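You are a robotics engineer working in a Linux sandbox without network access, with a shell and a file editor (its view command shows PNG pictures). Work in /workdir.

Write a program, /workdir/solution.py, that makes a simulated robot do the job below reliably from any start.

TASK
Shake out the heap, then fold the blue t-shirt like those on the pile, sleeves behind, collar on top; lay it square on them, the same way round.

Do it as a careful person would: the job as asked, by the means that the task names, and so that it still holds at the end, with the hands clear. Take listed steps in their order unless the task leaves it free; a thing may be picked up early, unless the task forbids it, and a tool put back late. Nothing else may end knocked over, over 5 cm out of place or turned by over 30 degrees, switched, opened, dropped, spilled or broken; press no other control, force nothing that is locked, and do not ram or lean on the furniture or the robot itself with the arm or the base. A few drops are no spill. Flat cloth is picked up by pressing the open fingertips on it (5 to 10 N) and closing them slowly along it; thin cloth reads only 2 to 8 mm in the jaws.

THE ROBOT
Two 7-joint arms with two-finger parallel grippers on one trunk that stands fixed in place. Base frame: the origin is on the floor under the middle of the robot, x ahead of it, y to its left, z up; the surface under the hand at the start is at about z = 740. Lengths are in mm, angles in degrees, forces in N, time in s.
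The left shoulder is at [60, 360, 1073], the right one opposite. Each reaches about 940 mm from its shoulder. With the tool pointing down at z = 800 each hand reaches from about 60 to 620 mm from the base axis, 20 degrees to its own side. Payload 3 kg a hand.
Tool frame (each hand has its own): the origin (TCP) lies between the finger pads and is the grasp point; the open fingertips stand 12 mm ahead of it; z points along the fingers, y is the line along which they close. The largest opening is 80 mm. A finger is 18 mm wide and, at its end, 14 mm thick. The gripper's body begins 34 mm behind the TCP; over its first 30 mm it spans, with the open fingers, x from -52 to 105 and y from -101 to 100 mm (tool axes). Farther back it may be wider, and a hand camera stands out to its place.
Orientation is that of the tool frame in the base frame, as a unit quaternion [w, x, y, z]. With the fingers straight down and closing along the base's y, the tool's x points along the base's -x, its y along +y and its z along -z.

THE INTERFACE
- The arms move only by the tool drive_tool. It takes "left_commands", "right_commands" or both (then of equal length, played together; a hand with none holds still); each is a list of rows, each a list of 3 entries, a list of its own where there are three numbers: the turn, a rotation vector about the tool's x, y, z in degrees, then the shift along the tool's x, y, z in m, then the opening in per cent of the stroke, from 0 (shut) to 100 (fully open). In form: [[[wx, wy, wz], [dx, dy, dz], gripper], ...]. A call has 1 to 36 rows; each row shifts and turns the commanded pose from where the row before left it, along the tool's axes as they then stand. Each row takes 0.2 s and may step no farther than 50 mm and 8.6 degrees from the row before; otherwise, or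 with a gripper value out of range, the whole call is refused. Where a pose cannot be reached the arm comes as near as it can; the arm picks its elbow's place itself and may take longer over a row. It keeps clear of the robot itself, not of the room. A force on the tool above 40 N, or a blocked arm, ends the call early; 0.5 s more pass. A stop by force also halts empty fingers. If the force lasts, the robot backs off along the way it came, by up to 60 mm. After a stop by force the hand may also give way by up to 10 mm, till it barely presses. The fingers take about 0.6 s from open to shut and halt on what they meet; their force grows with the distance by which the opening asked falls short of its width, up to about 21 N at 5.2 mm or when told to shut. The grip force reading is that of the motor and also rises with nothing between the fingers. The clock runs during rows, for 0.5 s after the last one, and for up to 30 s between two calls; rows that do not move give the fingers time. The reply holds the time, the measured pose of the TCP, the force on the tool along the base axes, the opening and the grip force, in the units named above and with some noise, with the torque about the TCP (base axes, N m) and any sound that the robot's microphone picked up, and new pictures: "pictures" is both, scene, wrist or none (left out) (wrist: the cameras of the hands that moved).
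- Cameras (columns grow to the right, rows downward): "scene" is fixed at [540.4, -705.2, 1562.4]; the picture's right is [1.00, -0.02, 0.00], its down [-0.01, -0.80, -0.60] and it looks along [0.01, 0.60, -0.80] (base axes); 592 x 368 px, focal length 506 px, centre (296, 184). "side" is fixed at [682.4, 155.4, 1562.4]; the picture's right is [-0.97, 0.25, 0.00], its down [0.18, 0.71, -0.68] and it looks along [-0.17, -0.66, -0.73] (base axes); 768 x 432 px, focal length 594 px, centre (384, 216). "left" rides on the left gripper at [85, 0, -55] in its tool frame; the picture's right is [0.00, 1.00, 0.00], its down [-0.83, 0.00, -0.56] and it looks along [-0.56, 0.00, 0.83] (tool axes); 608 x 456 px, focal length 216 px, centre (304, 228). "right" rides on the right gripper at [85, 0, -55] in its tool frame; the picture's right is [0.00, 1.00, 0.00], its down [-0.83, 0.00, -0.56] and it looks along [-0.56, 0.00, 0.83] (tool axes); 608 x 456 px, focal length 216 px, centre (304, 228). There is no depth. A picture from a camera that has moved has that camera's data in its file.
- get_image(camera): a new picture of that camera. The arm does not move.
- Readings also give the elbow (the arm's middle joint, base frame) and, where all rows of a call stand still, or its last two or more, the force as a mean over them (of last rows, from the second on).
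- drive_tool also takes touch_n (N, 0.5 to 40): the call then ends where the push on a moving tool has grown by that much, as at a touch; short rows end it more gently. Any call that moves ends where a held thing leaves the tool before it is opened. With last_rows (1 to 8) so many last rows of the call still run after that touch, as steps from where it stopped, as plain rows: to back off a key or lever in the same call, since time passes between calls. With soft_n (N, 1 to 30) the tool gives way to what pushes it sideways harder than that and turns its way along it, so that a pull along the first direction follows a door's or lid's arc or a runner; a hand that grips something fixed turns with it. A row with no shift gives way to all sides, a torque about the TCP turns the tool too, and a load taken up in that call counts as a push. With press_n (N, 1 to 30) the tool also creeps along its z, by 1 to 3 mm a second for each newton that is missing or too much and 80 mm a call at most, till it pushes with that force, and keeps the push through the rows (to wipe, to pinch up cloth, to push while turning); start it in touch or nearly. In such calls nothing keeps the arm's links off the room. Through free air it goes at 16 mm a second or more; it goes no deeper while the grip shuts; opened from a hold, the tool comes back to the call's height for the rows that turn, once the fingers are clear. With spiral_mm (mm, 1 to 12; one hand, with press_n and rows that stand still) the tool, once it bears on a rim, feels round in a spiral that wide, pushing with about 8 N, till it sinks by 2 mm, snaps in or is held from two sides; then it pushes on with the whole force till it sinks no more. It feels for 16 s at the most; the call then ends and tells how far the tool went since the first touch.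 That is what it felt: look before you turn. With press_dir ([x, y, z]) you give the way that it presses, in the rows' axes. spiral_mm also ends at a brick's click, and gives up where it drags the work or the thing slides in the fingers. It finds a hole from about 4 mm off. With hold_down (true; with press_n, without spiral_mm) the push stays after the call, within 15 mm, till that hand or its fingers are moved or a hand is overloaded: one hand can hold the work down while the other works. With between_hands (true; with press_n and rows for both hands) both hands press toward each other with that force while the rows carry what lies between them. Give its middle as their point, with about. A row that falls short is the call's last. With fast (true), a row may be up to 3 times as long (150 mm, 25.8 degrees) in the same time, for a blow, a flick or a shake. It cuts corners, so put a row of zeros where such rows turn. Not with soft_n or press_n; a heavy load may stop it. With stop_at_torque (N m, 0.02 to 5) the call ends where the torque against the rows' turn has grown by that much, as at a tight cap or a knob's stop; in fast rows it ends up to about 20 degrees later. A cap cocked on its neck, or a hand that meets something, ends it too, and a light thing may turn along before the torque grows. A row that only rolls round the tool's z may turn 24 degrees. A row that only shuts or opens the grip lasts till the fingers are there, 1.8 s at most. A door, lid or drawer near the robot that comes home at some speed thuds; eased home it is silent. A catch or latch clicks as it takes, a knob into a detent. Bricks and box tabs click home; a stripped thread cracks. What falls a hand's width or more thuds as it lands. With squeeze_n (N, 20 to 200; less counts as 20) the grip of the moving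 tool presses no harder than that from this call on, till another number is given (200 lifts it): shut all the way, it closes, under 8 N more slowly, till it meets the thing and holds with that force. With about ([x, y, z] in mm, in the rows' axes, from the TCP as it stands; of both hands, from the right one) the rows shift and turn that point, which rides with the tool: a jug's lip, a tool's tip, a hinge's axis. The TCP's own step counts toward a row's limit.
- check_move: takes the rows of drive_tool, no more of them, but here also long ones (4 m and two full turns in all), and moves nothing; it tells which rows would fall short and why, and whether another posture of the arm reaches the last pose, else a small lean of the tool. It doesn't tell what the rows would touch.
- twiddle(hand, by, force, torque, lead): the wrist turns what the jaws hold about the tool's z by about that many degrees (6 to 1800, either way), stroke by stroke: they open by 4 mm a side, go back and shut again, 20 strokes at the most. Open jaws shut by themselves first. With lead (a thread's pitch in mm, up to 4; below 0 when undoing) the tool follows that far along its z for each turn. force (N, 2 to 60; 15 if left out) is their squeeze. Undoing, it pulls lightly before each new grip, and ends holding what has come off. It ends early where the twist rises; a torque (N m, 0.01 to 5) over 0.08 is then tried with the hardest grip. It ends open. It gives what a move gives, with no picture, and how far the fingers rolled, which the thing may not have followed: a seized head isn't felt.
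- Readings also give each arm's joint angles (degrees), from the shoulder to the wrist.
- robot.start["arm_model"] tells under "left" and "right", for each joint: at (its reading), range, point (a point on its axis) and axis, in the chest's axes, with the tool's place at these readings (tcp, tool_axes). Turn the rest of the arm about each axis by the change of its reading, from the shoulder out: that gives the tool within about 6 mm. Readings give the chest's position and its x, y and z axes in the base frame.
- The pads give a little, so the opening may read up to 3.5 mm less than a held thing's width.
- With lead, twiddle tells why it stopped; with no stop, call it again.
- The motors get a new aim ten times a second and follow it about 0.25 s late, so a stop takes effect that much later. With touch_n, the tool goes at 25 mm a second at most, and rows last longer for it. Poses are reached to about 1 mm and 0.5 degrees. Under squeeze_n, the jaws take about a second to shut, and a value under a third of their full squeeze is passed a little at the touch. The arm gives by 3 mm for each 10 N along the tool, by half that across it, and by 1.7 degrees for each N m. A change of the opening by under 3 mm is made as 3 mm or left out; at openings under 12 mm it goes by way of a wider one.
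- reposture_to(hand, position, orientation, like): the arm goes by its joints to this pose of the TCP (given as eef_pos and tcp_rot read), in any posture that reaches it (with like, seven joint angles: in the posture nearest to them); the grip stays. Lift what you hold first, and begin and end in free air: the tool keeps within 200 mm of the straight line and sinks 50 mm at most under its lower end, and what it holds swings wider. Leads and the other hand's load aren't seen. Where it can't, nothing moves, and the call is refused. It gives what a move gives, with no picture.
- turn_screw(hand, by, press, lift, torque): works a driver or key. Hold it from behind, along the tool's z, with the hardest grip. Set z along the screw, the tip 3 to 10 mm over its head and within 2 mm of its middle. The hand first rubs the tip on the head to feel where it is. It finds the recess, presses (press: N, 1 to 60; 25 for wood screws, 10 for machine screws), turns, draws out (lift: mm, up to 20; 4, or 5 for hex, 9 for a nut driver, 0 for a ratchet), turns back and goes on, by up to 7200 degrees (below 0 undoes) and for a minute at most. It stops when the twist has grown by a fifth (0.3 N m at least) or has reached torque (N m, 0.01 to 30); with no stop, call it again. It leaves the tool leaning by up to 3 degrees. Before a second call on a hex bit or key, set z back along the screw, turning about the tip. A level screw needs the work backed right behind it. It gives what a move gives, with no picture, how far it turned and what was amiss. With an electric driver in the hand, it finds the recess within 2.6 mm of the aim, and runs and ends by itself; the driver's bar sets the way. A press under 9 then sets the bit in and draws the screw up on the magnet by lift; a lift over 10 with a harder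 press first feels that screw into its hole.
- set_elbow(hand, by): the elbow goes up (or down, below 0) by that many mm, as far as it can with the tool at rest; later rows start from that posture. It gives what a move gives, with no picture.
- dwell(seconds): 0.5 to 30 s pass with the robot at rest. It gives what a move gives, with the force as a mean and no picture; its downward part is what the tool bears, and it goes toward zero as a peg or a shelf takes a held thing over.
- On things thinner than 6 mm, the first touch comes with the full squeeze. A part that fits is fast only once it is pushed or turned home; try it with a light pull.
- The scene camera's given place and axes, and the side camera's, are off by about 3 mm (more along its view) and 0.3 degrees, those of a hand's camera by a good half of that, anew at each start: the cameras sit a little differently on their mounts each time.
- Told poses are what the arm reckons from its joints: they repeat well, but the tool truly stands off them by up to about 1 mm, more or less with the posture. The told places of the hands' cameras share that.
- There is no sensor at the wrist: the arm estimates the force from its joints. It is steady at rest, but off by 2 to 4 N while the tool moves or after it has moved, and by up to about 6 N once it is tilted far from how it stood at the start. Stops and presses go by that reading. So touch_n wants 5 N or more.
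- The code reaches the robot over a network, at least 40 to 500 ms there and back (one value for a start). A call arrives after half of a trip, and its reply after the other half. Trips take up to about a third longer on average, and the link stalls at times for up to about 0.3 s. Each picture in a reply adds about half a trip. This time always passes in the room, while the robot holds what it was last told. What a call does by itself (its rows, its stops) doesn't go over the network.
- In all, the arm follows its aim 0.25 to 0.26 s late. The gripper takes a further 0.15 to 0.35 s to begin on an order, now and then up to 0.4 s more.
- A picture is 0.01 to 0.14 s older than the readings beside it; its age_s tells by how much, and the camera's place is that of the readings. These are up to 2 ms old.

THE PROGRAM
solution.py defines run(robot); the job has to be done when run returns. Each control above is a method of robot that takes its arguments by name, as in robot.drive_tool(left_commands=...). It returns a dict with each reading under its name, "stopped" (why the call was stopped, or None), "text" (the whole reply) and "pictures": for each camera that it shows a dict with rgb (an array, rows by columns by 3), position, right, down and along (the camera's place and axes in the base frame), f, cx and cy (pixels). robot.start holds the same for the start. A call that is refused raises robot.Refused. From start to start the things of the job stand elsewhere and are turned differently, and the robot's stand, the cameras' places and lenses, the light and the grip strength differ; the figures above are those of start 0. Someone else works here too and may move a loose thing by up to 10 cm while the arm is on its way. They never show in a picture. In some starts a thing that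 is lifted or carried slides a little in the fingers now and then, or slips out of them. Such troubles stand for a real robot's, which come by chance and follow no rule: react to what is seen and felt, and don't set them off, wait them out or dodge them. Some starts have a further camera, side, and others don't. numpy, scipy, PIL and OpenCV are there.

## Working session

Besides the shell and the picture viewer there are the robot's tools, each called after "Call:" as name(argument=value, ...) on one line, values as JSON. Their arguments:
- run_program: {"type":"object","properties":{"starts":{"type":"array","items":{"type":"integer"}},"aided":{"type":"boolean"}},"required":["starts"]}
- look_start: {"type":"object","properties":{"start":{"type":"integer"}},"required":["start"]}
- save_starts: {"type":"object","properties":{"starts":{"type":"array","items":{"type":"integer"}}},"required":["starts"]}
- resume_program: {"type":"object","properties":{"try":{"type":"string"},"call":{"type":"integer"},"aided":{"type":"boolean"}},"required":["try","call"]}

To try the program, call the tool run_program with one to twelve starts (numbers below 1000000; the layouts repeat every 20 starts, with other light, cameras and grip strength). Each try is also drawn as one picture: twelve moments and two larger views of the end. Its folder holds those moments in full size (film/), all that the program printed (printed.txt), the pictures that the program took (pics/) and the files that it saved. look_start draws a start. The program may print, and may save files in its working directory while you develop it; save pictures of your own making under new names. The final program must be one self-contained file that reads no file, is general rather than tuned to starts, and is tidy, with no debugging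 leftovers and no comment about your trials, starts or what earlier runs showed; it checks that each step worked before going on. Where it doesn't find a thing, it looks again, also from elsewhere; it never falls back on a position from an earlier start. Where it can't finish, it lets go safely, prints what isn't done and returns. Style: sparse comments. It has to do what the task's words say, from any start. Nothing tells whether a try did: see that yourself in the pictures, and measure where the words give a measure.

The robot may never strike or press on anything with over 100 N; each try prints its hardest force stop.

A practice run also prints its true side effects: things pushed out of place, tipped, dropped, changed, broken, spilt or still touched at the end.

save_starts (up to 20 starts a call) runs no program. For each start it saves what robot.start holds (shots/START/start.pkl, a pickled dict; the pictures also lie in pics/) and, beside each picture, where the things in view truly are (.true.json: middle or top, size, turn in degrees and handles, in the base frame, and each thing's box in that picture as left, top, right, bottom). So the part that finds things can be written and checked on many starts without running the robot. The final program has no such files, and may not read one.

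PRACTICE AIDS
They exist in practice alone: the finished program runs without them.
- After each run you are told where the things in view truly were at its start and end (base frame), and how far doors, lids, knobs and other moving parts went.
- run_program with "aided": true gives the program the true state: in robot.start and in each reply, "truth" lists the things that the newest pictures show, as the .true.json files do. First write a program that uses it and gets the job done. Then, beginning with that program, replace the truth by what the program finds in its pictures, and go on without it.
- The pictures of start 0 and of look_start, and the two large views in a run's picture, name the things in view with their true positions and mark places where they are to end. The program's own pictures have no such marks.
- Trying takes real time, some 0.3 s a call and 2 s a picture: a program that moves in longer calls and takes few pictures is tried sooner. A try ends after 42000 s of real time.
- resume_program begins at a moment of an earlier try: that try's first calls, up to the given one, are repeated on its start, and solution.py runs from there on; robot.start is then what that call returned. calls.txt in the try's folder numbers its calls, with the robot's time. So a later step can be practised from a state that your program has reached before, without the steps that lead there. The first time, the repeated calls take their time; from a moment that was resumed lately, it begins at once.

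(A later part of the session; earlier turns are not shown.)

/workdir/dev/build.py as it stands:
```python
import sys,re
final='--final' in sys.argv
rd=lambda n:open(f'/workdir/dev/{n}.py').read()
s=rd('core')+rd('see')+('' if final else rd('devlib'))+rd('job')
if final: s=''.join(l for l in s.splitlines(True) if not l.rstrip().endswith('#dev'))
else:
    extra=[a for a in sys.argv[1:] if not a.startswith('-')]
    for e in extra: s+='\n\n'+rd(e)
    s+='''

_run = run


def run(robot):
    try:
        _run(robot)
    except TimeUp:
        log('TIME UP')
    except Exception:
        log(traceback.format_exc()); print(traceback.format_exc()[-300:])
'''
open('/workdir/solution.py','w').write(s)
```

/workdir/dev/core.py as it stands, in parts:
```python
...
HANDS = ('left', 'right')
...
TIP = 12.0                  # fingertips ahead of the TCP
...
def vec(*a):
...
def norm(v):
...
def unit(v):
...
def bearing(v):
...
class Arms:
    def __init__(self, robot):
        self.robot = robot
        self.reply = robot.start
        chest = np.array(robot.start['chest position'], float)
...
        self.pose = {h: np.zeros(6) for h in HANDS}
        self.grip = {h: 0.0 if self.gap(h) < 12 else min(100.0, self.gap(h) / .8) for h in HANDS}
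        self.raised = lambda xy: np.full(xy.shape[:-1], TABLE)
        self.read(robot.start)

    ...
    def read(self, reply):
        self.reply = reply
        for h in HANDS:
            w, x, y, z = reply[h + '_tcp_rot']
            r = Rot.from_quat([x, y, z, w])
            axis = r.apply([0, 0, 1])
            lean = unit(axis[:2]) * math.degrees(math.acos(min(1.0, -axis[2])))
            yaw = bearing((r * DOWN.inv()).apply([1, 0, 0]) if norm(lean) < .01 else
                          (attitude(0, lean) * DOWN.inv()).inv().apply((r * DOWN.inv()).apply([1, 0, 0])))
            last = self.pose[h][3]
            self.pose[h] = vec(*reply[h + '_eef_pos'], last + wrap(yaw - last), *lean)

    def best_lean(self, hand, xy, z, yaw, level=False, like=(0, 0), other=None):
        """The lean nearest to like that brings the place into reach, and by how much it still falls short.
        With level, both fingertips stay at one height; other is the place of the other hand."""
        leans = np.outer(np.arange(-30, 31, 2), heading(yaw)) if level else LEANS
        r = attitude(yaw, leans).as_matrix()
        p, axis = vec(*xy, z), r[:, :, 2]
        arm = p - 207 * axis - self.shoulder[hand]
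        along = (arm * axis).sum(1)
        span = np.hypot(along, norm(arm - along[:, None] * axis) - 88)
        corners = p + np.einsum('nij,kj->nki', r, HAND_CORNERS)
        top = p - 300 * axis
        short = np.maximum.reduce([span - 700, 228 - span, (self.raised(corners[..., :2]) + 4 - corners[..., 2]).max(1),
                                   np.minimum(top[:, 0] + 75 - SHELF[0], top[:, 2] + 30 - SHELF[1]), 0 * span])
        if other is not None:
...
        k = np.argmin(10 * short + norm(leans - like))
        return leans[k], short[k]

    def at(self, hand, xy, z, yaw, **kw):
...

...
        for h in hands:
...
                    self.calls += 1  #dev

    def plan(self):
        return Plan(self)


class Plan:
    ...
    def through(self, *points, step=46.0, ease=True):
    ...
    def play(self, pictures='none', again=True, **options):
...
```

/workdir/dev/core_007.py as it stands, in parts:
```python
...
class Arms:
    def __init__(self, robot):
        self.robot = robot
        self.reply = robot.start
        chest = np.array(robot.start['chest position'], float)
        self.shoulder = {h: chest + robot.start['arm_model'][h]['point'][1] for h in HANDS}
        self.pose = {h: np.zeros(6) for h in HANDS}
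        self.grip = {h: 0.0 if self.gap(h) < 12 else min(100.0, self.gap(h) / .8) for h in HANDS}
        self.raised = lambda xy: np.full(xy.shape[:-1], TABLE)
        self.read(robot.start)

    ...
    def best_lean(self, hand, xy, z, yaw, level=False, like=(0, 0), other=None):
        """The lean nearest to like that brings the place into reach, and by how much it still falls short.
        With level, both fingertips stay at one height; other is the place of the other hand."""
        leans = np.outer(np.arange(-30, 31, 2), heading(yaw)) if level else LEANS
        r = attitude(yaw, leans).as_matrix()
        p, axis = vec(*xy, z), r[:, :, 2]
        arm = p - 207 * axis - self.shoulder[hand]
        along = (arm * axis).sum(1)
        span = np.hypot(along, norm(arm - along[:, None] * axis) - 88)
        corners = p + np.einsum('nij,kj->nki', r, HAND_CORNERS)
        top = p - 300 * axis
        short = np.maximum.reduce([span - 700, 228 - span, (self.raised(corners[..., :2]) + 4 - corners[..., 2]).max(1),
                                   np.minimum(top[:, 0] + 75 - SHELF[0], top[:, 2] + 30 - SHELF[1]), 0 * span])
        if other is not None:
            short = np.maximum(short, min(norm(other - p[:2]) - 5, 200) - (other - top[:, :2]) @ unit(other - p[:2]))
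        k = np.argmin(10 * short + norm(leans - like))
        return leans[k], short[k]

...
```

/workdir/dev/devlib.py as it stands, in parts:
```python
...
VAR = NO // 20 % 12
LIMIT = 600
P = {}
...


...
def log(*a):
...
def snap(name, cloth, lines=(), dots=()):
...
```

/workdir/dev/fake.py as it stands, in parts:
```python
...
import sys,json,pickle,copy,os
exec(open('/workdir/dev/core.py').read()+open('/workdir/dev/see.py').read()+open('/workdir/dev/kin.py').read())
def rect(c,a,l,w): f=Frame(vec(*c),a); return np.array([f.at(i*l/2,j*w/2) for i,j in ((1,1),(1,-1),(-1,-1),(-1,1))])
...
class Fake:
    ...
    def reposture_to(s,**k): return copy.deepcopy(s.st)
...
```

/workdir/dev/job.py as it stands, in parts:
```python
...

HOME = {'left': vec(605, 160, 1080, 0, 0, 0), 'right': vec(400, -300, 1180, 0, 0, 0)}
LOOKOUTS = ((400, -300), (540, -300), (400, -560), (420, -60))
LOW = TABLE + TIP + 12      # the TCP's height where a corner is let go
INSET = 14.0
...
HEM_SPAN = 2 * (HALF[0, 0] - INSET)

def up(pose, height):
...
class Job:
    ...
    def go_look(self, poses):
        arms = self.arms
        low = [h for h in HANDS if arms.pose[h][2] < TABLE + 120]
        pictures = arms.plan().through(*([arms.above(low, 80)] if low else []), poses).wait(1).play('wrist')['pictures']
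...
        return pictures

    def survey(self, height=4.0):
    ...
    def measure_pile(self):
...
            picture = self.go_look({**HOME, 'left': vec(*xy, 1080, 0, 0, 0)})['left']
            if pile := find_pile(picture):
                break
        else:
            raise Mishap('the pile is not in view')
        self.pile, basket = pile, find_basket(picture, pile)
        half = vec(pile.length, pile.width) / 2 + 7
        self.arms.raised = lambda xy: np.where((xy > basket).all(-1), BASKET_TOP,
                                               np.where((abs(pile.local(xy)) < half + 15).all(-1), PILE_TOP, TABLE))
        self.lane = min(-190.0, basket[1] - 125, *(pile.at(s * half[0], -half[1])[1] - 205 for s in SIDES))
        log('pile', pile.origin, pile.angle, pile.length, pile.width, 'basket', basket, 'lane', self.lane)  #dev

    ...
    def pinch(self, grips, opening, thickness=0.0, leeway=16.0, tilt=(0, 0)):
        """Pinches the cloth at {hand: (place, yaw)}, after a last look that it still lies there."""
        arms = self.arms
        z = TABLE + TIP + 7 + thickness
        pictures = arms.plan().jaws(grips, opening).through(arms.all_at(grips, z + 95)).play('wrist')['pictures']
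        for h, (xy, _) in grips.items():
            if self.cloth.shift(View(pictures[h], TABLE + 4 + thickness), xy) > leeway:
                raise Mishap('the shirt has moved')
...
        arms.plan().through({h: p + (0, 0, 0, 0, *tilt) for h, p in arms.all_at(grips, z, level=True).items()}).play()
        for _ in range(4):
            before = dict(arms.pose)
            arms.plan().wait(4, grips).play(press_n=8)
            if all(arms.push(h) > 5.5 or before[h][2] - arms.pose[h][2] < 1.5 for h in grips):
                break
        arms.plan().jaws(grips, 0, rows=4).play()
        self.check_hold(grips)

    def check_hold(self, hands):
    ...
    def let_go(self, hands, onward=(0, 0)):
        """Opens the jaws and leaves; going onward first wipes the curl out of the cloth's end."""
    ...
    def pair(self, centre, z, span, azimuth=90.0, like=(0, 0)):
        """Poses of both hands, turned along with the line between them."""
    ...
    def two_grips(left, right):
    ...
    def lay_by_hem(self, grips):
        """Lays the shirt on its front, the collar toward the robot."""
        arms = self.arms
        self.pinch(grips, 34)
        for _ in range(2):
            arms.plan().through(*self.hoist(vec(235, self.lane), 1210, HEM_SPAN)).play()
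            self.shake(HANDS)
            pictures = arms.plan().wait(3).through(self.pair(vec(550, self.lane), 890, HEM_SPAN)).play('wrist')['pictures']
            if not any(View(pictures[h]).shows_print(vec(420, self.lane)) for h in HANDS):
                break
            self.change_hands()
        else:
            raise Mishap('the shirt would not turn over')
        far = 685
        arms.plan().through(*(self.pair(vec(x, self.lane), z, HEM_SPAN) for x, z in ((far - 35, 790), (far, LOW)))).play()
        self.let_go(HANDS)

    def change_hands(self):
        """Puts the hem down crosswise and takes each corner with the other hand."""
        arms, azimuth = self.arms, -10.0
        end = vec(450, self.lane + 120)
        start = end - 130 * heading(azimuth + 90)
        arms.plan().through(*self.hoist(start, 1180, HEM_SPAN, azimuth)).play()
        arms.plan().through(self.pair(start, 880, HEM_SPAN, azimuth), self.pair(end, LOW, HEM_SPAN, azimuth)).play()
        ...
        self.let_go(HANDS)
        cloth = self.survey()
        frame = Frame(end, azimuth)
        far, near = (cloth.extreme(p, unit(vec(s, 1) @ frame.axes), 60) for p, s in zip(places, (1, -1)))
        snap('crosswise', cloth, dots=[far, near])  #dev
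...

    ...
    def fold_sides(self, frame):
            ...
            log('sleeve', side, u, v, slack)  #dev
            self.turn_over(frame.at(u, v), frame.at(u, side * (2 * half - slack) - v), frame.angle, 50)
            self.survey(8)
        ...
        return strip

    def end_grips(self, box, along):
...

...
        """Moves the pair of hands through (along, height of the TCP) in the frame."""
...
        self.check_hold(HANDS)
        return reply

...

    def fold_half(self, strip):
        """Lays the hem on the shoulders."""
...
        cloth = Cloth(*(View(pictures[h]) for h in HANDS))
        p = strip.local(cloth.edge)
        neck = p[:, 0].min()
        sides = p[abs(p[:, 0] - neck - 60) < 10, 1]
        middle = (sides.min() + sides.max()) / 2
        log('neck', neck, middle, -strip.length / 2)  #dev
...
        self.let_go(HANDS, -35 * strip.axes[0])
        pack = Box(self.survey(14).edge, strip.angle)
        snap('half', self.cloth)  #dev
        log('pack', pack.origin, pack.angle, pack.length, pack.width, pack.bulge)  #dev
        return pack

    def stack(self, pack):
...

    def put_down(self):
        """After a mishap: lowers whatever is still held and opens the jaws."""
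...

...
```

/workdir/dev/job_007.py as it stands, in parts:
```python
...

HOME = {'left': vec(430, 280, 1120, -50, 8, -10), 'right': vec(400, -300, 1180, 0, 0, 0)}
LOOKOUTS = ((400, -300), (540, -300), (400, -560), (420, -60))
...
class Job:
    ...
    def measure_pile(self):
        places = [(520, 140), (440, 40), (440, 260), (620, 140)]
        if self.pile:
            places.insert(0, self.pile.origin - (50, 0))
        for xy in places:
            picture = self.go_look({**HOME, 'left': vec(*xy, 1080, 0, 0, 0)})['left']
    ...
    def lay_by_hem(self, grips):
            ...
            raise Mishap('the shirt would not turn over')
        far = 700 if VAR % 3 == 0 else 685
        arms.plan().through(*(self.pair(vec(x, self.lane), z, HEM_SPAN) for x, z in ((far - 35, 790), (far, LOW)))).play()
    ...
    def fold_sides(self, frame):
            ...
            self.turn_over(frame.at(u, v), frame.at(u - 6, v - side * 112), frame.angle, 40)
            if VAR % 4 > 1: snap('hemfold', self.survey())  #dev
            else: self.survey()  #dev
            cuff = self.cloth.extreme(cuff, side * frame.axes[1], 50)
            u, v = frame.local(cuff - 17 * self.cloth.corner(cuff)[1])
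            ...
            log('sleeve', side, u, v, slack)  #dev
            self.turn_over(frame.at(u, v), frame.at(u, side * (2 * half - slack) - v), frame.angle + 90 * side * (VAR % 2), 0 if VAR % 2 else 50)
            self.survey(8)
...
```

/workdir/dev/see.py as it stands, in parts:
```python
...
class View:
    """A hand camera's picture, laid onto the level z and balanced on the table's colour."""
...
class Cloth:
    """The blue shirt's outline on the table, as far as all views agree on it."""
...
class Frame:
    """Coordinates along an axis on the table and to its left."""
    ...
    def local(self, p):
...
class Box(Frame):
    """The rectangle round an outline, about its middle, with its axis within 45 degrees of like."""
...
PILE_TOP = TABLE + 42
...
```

```bash
cd /workdir; cp dev/job.py dev/job_007.py; cp dev/core.py dev/core_007.py; python3 - <<'E'
s=open('dev/core.py').read()
s=s.replace("""        self.shoulder = {h: chest + robot.start['arm_model'][h]['point'][1] for h in HANDS}
""","""        self.model = robot.start['arm_model']
        self.shoulder = {h: chest + self.model[h]['point'][1] for h in HANDS}
""")
s=s.replace("""            short = np.maximum(short, min(norm(other - p[:2]) - 5, 200) - (other - top[:, :2]) @ unit(other - p[:2]))
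""","""            short = np.maximum(short, 95 - ((other + xy) / 2 - top[:, :2]) @ unit(other - xy))
""")
a=s.index("    def untwist"); b=s.index("    def plan(self)")
s=s[:a]+'''    def untwist(self, hands):
        """Brings an elbow that has swung far round back over the line from the shoulder to the hand."""
        for h in hands:
            if abs(self.reply[h + '_joint angles'][2]) > 55:
                sign, azimuth = self.model[h]['axis'][0][2], bearing(self.pose[h][:3] - self.shoulder[h])
                like = [sign * azimuth, 20, 0, 120, 0, 40, sign * (azimuth - self.pose[h][3])]
                log('  #reposture', h, self.reply[h + '_joint angles'], np.array(like))  #dev
                with contextlib.suppress(self.robot.Refused):
                    self.read(self.robot.reposture_to(hand=h, position=self.reply[h + '_eef_pos'],
                                                      orientation=self.reply[h + '_tcp_rot'], like=like))
                    log('  #reposture', h, self.reply[h + '_joint angles'], self.reply['time'])  #dev
                    self.calls += 1  #dev

'''+s[b:]
open('dev/core.py','w').write(s)

s=open('dev/job.py').read()
s=s.replace("HOME = {'left': vec(430, 280, 1120, -50, 8, -10),","HOME = {'left': vec(605, 160, 1080, 0, 0, 0),")
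s=s.replace("""        for h in HANDS:
            arms.untwist(h)
""","""        arms.untwist(HANDS)
""")
s=s.replace("""        places = [(520, 140), (440, 40), (440, 260), (620, 140)]
        if self.pile:
            places.insert(0, self.pile.origin - (50, 0))
        for xy in places:""","""        for xy in (HOME['left'][:2], (500, 40), (480, 260)):""")
s=s.replace("""        arms.plan().through({h: p + (0, 0, 0, 0, *tilt)""","""        arms.untwist(grips)
        arms.plan().through({h: p + (0, 0, 0, 0, *tilt)""")
s=s.replace("far = 700 if VAR % 3 == 0 else 685","far = 685")
s=s.replace("frame.angle + 90 * side * (VAR % 2), 0 if VAR % 2 else 50)","frame.angle, 50)")
s=s.replace("""            if VAR % 4 > 1: snap('hemfold', self.survey())  #dev
            else: self.survey()  #dev
""","""            self.survey()
            snap('hemfold', self.cloth)  #dev
""")
s=s.replace("HEM_SPAN = ","SPAN = 132.0                # between the hands at an end of the folded shirt\nHEM_SPAN = ")
a=s.index("    def end_grips"); b=s.index("    def put_down")
s=s[:a]+'''    def end_grips(self, box, along):
        return self.two_grips(box.at(along, SPAN / 2), box.at(along, -SPAN / 2))

    def carry(self, frame, way, pictures='none', step=32):
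        """Moves the pair of hands through (along, height of the TCP) in the frame."""
        poses = (self.pair(frame.at(u, 0), z, SPAN, frame.angle + 90) for u, z in way)
        reply = self.arms.plan().through(*poses, step=step).play(pictures)
        self.check_hold(HANDS)
        return reply

    def far_end(self, box):
        """The box's frame, turned square to the cloth's far edge, about the middle of that edge."""
        p = box.local(self.cloth.edge)
        u = np.median(p[(p[:, 0] > 0) & (abs(p[:, 1]) < 60), 0])
        sides = p[abs(p[:, 0] - u + 28) < 8, 1]
        return Frame(box.at(u, (sides.min() + sides.max()) / 2), box.angle)

    def fold_half(self, strip):
        """Lays the hem on the shoulders."""
        hem = self.far_end(strip)
        self.pinch(self.end_grips(hem, -18), 36, thickness=4, leeway=25)
        pictures = self.carry(hem, [(-18 - back, LOW + z) for back, z in ((10, 70), (25, 140), (50, 200))], 'wrist')['pictures']
        cloth = Cloth(*(View(pictures[h]) for h in HANDS))
        p = strip.local(cloth.edge)
        neck = p[:, 0].min()
        sides = p[abs(p[:, 0] - neck - 60) < 10, 1]
        middle = (sides.min() + sides.max()) / 2
        log('neck', neck, middle, -strip.length / 2)  #dev
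        frame = Frame(strip.at(neck + P.get('overlap', 38), middle), strip.angle)
        self.carry(frame, [(u, LOW + z) for u, z in ((190, 190), (110, 140), (40, 75), (0, 12))])
        self.let_go(HANDS, -35 * strip.axes[0])
        pack = Box(self.survey(14).edge, strip.angle)
        snap('half', self.cloth)  #dev
        log('pack', pack.origin, pack.angle, pack.length, pack.width, pack.bulge)  #dev
        return pack

    def stack(self, pack):
        """Takes the folded shirt by its fold and lays it on the pile, its underside up."""
        pile = self.pile
        fold, inset = self.far_end(pack), P.get('inset', 14)
        self.pinch(self.end_grips(fold, -inset), P.get('opening', 40), thickness=8, leeway=25, tilt=-P.get('tilt', 5) * pack.axes[0])
        hang = pack.length - inset
        self.carry(fold, [(-inset - back, LOW + z) for back, z in ((10, 70), (45, 160), (70, hang + 80))], PICS)
        top, goal = PILE_TOP + TIP, inset - pack.length / 2
        self.carry(pile, [(goal + hang + 30, top + hang + 25)], PICS)
        self.carry(pile, [(goal + hang + u, top + hang + z) for u, z in ((15, -5), (-35, -35))], PICS, 25)
        self.carry(pile, [(goal + u, top + z) for u, z in ((90, 100), (30, 42), (0, 18))], PICS, 25)
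        self.let_go(HANDS, -P.get('wipe', 0) * pile.axes[0])
        picture = self.go_look({**HOME, 'left': vec(*(pile.origin - (20, 0)), 1080, 0, 0, 0)})['left']
        self.cloth = Cloth(View(picture, PILE_TOP + 10))
        top = Box(self.cloth.edge, pile.angle)
        snap('end', self.cloth, [[pile.at(a * 229 / 2, b * 189 / 2) for a, b in ((1, 1), (1, -1), (-1, -1), (-1, 1))]])  #dev
        log('top', pile.local(top.origin), top.angle - pile.angle, top.length, top.width, top.bulge)  #dev

'''+s[b:]
open('dev/job.py','w').write(s)
s=open('dev/devlib.py').read()
s=s.replace("LIMIT = 300\n","LIMIT = 600\nP = {}\nPICS = 'both'\n")
open('dev/devlib.py','w').write(s)
E
cat > dev/r1.py <<'E'
def run(robot):
    log('keys', list(robot.start))
    if 'arm_model' not in robot.start:
        robot.start['arm_model'] = {h: {'point': [[60, s * 360, 0]] * 2, 'axis': [[0, 0, -s]]} for h, s in zip(HANDS, (1, -1))}
    job = Job(robot)
    try:
        job.measure_pile()
        job.stack(job.fold_half(Box(job.survey(8).edge, 0)))
    except Mishap as m:
        log('MISHAP', m)
E
python3 -c "
import pickle;s=pickle.load(open('/workdir/shots/0/start.pkl','rb'));print(s['arm_model']['left']['axis'][0],s['arm_model']['left']['range'])"
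python3 dev/build.py; python3 dev/fake.py 11 | tail -3; tail -30 /tmp/fake/log.txt | cut -c1-200; cat dev/fake.py | head -70;  python3 dev/build.py r1; for s in 240 282 324 366; do grep -B3 '^strip' runs/007_start$s/log.txt | cut -c1-60;  done; tail -n 7 runs/007_start240/calls.txt runs/007_start366/calls.txt; sed -n 72p runs/007_start282/calls.txt
```

```text
[0.0, 0.0, -1.0] [[-164.0, 164.0], [-99.0, 99.0], [-164.0, 164.0], [6.0, 174.0], [-164.0, 164.0], [-33.0, 179.0], [-209.0, 119.0]]
time 232.79999999999984 state 11
  #65 [173.5 real 6] n=5 r [413, -494, 759, 0, 0, 0] err [0, 0, 0] gap 4 j3 1 F [0, 0, 0]  
  #66 [177.0 real 6] n=14 r [413, -241, 767, 0, 0, 0] err [0, 0, 0] gap 4 j3 1 F [0, 0, 0]  
  #67 [180.7 real 6] n=15 r [413, -191, 877, 0, 0, 0] err [0, 0, 0] gap 50.0 j3 1 F [0, 0, 0]  
  #68 [183.6 real 6] n=11 l [605, 160, 1080, 0, 0, 0] err [0, 0, 0] gap 50.0 j3 5 F [0, 0, 0] | r [400, -300, 1180, 0, 0, 0] err [0, 0, 0] gap 50.0 j3 1 F [0, 0, 0]  
strip [508.0, -269.0] 0.1 416.2 189.9 0.3
  #69 [187.3 real 6] n=15 l [698, -203, 858, -90, 15, -15] err [0, 0, 0] gap 36.0 j3 5 F [0, 0, 0] | r [698, -335, 858, 90, 0, 6] err [0, 0, 0] gap 36.0 j3 1 F [0, 0, 0]  
shift 1.0
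shift 3.0
  #70 [189.0 real 6] n=5 l [698, -203, 763, -90, 0, -30] err [0, 0, 0] gap 36.0 j3 5 F [0, 0, 0] | r [698, -335, 763, 90, 0, 6] err [0, 0, 0] gap 36.0 j3 1 F [0, 0, 0]  
  #71 [190.5 real 6] n=4 l [698, -203, 763, -90, 0, -30] err [0, 0, 0] gap 36.0 j3 5 F [0, 0, 0] | r [698, -335, 763, 90, 0, 6] err [0, 0, 0] gap 36.0 j3 1 F [0, 0, 0] {'press_n': 8} 
  #72 [192.2 real 6] n=5 l [698, -203, 763, -90, 0, -30] err [0, 0, 0] gap 4 j3 5 F [0, 0, 0] | r [698, -335, 763, 90, 0, 6] err [0, 0, 0] gap 4 j3 1 F [0, 0, 0]  
  #73 [194.7 real 6] n=9 l [648, -203, 964, -90, 6, -9] err [0, 0, 0] gap 4 j3 5 F [0, 0, 0] | r [648, -335, 964, 90, 0, 6] err [0, 0, 0] gap 4 j3 1 F [0, 0, 0]  
neck -208.1 -0.8 -208.1
  #74 [198.4 real 6] n=15 l [338, -204, 776, -90, 0, -6] err [0, 0, 0] gap 4 j3 5 F [0, 0, 0] | r [338, -336, 776, 90, -9, 6] err [0, 0, 0] gap 4 j3 1 F [0, 0, 0]  
  #75 [201.9 real 6] n=14 l [303, -204, 886, -90, 0, -6] err [0, 0, 0] gap 50.0 j3 5 F [0, 0, 0] | r [303, -336, 886, 90, -21, 6] err [0, 0, 0] gap 50.0 j3 1 F [0, 0, 0]  
  #76 [205.6 real 6] n=15 l [605, 160, 1080, 0, 0, 0] err [0, 0, 0] gap 50.0 j3 5 F [0, 0, 0] | r [400, -300, 1180, 0, 0, 0] err [0, 0, 0] gap 50.0 j3 1 F [0, 0, 0]  
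pack [467.0, -269.5] -0.1 214.4 187.0 1.2
  #77 [209.3 real 6] n=15 l [560, -203, 862, -90, 0, -6] err [0, 0, 0] gap 40.0 j3 5 F [0, 0, 0] | r [560, -335, 862, 90, 0, 6] err [0, 0, 0] gap 40.0 j3 1 F [0, 0, 0]  
shift 5.0
shift 5.0
  #78 [211.0 real 6] n=5 l [560, -203, 767, -90, -5, -6] err [0, 0, 0] gap 40.0 j3 5 F [0, 0, 0] | r [560, -335, 767, 90, -5, 6] err [0, 0, 0] gap 40.0 j3 1 F [0, 0, 0]  
  #79 [212.5 real 6] n=4 l [560, -203, 767, -90, -5, -6] err [0, 0, 0] gap 40.0 j3 5 F [0, 0, 0] | r [560, -335, 767, 90, -5, 6] err [0, 0, 0] gap 40.0 j3 1 F [0, 0, 0] {'press_n': 8} 
  #80 [214.2 real 7] n=5 l [560, -203, 767, -90, -5, -6] err [0, 0, 0] gap 4 j3 5 F [0, 0, 0] | r [560, -335, 767, 90, -5, 6] err [0, 0, 0] gap 4 j3 1 F [0, 0, 0]  
  #81 [217.1 real 7] n=11 l [490, -203, 1044, -90, 0, -6] err [0, 0, 0] gap 4 j3 5 F [0, 0, 0] | r [490, -335, 1044, 90, 0, 6] err [0, 0, 0] gap 4 j3 1 F [0, 0, 0]  
  #82 [221.2 real 7] n=17 l [719, 169, 1019, -78, 21, -3] err [0, 0, 0] gap 4 j3 5 F [0, 0, 0] | r [747, 40, 1019, 102, 9, 24] err [0, 0, 0] gap 4 j3 1 F [0, 0, 0]  
  #83 [223.3 real 7] n=7 l [656, 156, 959, -78, 0, -6] err [0, 0, 0] gap 4 j3 5 F [0, 0, 0] | r [684, 27, 959, 102, 0, 6] err [0, 0, 0] gap 4 j3 1 F [0, 0, 0]  
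  #84 [226.2 real 7] n=11 l [494, 121, 812, -78, 0, -6] err [0, 0, 0] gap 4 j3 5 F [0, 0, 0] | r [522, -8, 812, 102, 0, 6] err [0, 0, 0] gap 4 j3 1 F [0, 0, 0]  
  #85 [228.9 real 7] n=10 l [494, 121, 922, -78, 0, -6] err [0, 0, 0] gap 50.0 j3 5 F [0, 0, 0] | r [522, -8, 922, 102, 0, 6] err [0, 0, 0] gap 50.0 j3 1 F [0, 0, 0]  
  #86 [232.8 real 7] n=16 l [579, 76, 1080, 0, 0, 0] err [0, 0, 0] gap 50.0 j3 5 F [0, 0, 0] | r [400, -300, 1180, 0, 0, 0] err [0, 0, 0] gap 50.0 j3 1 F [0, 0, 0]  
top [0.2, -0.1] -0.0 221.6 191.7 0.2
"""A stand-in robot with no physics: renders scripted shirt outlines; catches crashes, refused rows and poses out of reach."""
import sys,json,pickle,copy,os
exec(open('/workdir/dev/core.py').read()+open('/workdir/dev/see.py').read()+open('/workdir/dev/kin.py').read())
def rect(c,a,l,w): f=Frame(vec(*c),a); return np.array([f.at(i*l/2,j*w/2) for i,j in ((1,1),(1,-1),(-1,-1),(-1,1))])
def shirt(c,a,cut=999): p=SHAPE.copy(); p[:,1]=np.minimum(p[:,1],cut); return turned(p,np.radians(a-90))+c
class Fake:
    class Refused(Exception): pass
    def __init__(s,i):
        s.start=pickle.load(open(f'/workdir/shots/{i}/start.pkl','rb')); s.st=copy.deepcopy(s.start); s.q={h:s.start[h+'_joint angles'] for h in HANDS}
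        t=[x for x in json.load(open(f'/workdir/shots/{i}/pics/000_left.true.json'))['things'] if 'pink' in x['name']][0]
        s.pile=(t['centre'][:2],t['yaw']+90); s.n=0; s.grip={h:100 for h in HANDS}; s.clock=0
    def scene(s):
        import __main__
        y=J and J[0].lane or -230
        flat=shirt((510,y),180)
        st=[(rect((650,-250),30,180,160),0),(np.array([(450,-690),(520,-400),(450,-215),(380,-400)]),0),(shirt((590,y-65),0,100),0),(flat,1),
            (rect((450,y+120-86),80,200,320),0),(flat,0),(flat,0),(flat,0),(flat,0),(rect((510,y),0,420,190),0),(rect((470,y),0,220,190),0),(rect(*s.pile,220,190),0)]
        if s.n==2 and s.grip['left']==0: s.n=3
        if s.n==4 and s.grip['left']==0: return st[5]
        return st[min(s.n,len(st)-1)]
    def picture(s,h):
        p=np.array(s.st[h+'_eef_pos']); q=s.st[h+'_tcp_rot']; r=Rot.from_quat(q[1:]+q[:1])
        c=dict(position=p+r.apply([85,0,-55]),right=r.apply([0,1,0]),down=r.apply([-.829,0,-.559]),along=r.apply([-.559,0,.829]),f=216,cx=304,cy=228)
        u,v=np.meshgrid(np.arange(608)+.5,np.arange(456)+.5)
        d=c['along']+((u-304)/216)[...,None]*c['right']+((v-228)/216)[...,None]*c['down']
        im=np.full((456,608,3),190,'u1')
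        def draw(poly,z,col):
            g=c['position']+d*((z-c['position'][2])/np.minimum(d[...,2],-.01))[...,None]
            m=cv2.fillPoly(np.zeros(MAP_SIZE,'u1'),[to_px(poly).round().astype('i4')],1)
            im[sample(m,np.clip(to_px(g[...,:2]),-5,2000))>0]=col
        draw(rect(*s.pile,229,189),778,(220,120,130)); draw(rect(Frame(vec(*s.pile[0]),s.pile[1]).at(70,0),s.pile[1],14,110),778,(170,90,100))
        poly,motif=s.scene(); draw(poly,744 if s.n<11 else 792,(60,90,150))
        if motif: draw(rect(poly.mean(0),0,40,40),744,(240,190,60))
        c['rgb']=im; return c
    def reposture_to(s,**k): return copy.deepcopy(s.st)
    def dwell(s,seconds): return copy.deepcopy(s.st)
    def drive_tool(s,pictures='none',fast=False,**kw):
        opened=False
        for h in HANDS:
            rows=kw.get(h+'_commands')
            if not rows: continue
            assert len(rows)<=36; json.dumps(rows)
            p=np.array(s.st[h+'_eef_pos']); q=s.st[h+'_tcp_rot']; r=Rot.from_quat(q[1:]+q[:1]); bad=[]
            for w,d,g in rows:
                k=3 if fast else 1
                assert np.linalg.norm(d)<=.05*k and np.linalg.norm(w)<=8.6*k and 0<=g<=100,(w,d,g)
                p=p+r.apply(d)*1000; r=r*Rot.from_rotvec(w,degrees=True)
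                s.q[h],e,a=ik(h,p,r,s.q[h])
                if e>3 or a>2: s.q[h],e,a=ik(h,p,r)
                if e>3 or a>2: bad.append((round(e),round(a),p.round().tolist(),s.q[h].round().tolist()))
                if g>0 and s.grip[h]==0: opened=True
                s.grip[h]=g
            if bad: print('   UNREACHED',s.n,h,len(bad),max(bad))
            x=r.as_quat().tolist(); s.st[h+'_eef_pos']=p.tolist(); s.st[h+'_tcp_rot']=x[3:]+x[:3]; s.st[h+'_finger_gap']=max(4,g*.8)
        if opened or s.n==0 and s.st['right_eef_pos'][1]<-650: s.n+=1
        s.clock+=len(rows or kw['left_commands'])*.2+.7; s.st['time']=s.clock
        s.st['pictures']={h:s.picture(h) for h in HANDS if h+'_commands' in kw} if pictures!='none' else {}
        return copy.deepcopy(s.st)
J=[]
if __name__=='__main__':
    os.system('rm -rf /tmp/fake'); os.makedirs('/tmp/fake',exist_ok=True); os.chdir('/tmp/fake'); os.environ['NO']=sys.argv[1]
    g={}; exec(open('/workdir/solution.py').read(),g); g['LIMIT']=999
    init=g['Job'].__init__
    def wrapped(self,r): init(self,r); J.append(self)
    g['Job'].__init__=wrapped
    f=Fake(int(sys.argv[1])%20); g['run'](f); print('time',f.clock,'state',f.n)
  #   truth [[[711, -172, 758], [712, -223, 759], [436, -222
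  #90 [267.7 real 2049] n=11 l [430, 280, 1120, -50, 8, -10]
     TEXT ["left joints allow a turn about the tool's z of: 
strip [520.7, -223.3] 8.1 453.0 179.1 3.7
  #   truth [[[710, -191, 750], [721, -241, 751], [435, -183
  #72 [269.1 real 1928] n=11 l [430, 280, 1120, -50, 8, -10]
     TEXT ["left joints allow a turn about the tool's z of: 
strip [521.0, -222.9] 0.9 444.5 192.5 4.0
  #   truth [[[677, -172, 754], [667, -208, 757], [394, -148
  #61 [194.8 real 1738] n=11 l [430, 280, 1120, -50, 8, -10]
     TEXT ["left joints allow a turn about the tool's z of: 
strip [507.0, -200.3] 2.9 431.1 176.7 3.0
  #   truth [[[720, -144, 760], [706, -200, 750], [463, -165
  #90 [279.5 real 2120] n=11 l [430, 280, 1120, -50, 8, -10]
     TEXT ["left joints allow a turn about the tool's z of: 
strip [530.0, -179.5] 5.1 435.6 183.9 3.7
==> runs/007_start240/calls.txt <==
89 264.7 s drive_tool
90 267.7 s drive_tool
91 272.5 s drive_tool
92 274.6 s drive_tool
93 276.1 s drive_tool
94 277.7 s drive_tool
95 280.0 s drive_tool

==> runs/007_start366/calls.txt <==
89 276.7 s drive_tool
90 279.5 s drive_tool
91 284.4 s drive_tool
92 286.2 s drive_tool
93 287.6 s drive_tool
94 289.0 s drive_tool
95 295.4 s drive_tool
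72 269.1 s drive_tool
```

Call:
resume_program(try="007_start324", call=61, aided=true)

```text
start 324: the program ran to its end; ended at 267 s after 24 calls; force stops 0; side effects: none; picture: runs/008_start324/film.png
truly, at the start (base frame, mm): blue t-shirt middle [650.0, -313.0, 775.0], its own corners (two of the hem, then the upper outer ends) [[643.0, -357.0, 741.0], [623.0, -307.0, 742.0], [640.0, -197.0, 741.0], [708.0, -353.0, 741.0]], the middle of its top edge [651.0, -283.0, 796.0], 18% lying open; folded pink t-shirt middle [597.0, 127.0, 771.0], turned -85.0 degrees; folded yellow t-shirt middle [601.0, 131.0, 750.0], turned -86.0 degrees
truly, at the end (base frame, mm): blue t-shirt middle [566.0, 126.0, 797.0], its own corners (two of the hem, then the upper outer ends) [[680.0, 197.0, 789.0], [656.0, 80.0, 787.0], [584.0, 188.0, 795.0], [567.0, 78.0, 805.0]], the middle of its top edge [678.0, 142.0, 786.0], 27% lying open; folded pink t-shirt middle [597.0, 127.0, 771.0], turned -85.0 degrees; folded yellow t-shirt middle [601.0, 131.0, 750.0], turned -86.0 degrees; washing basket middle [879.0, 92.0, 770.0], turned -87.0 degrees
```

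Call:
resume_program(try="007_start282", call=72, aided=true)

```text
start 282: the program ran to its end; ended at 354 s after 24 calls; force stops 0; side effects: none; picture: runs/009_start282/film.png
truly, at the start (base frame, mm): blue t-shirt middle [647.0, -309.0, 772.0], its own corners (two of the hem, then the upper outer ends) [[726.0, -305.0, 741.0], [654.0, -314.0, 741.0], [598.0, -211.0, 741.0], [702.0, -386.0, 741.0]], the middle of its top edge [563.0, -287.0, 745.0], 21% lying open; folded pink t-shirt middle [588.0, 101.0, 771.0], turned -83.0 degrees; folded yellow t-shirt middle [592.0, 107.0, 750.0], turned -84.0 degrees; washing basket middle [883.0, 105.0, 770.0], turned -88.0 degrees
truly, at the end (base frame, mm): blue t-shirt middle [562.0, 98.0, 796.0], its own corners (two of the hem, then the upper outer ends) [[656.0, 211.0, 789.0], [644.0, 39.0, 790.0], [560.0, 129.0, 787.0], [561.0, 66.0, 800.0]], the middle of its top edge [679.0, 105.0, 783.0], 30% lying open; folded pink t-shirt middle [588.0, 101.0, 771.0], turned -83.0 degrees; folded yellow t-shirt middle [592.0, 107.0, 750.0], turned -84.0 degrees
```

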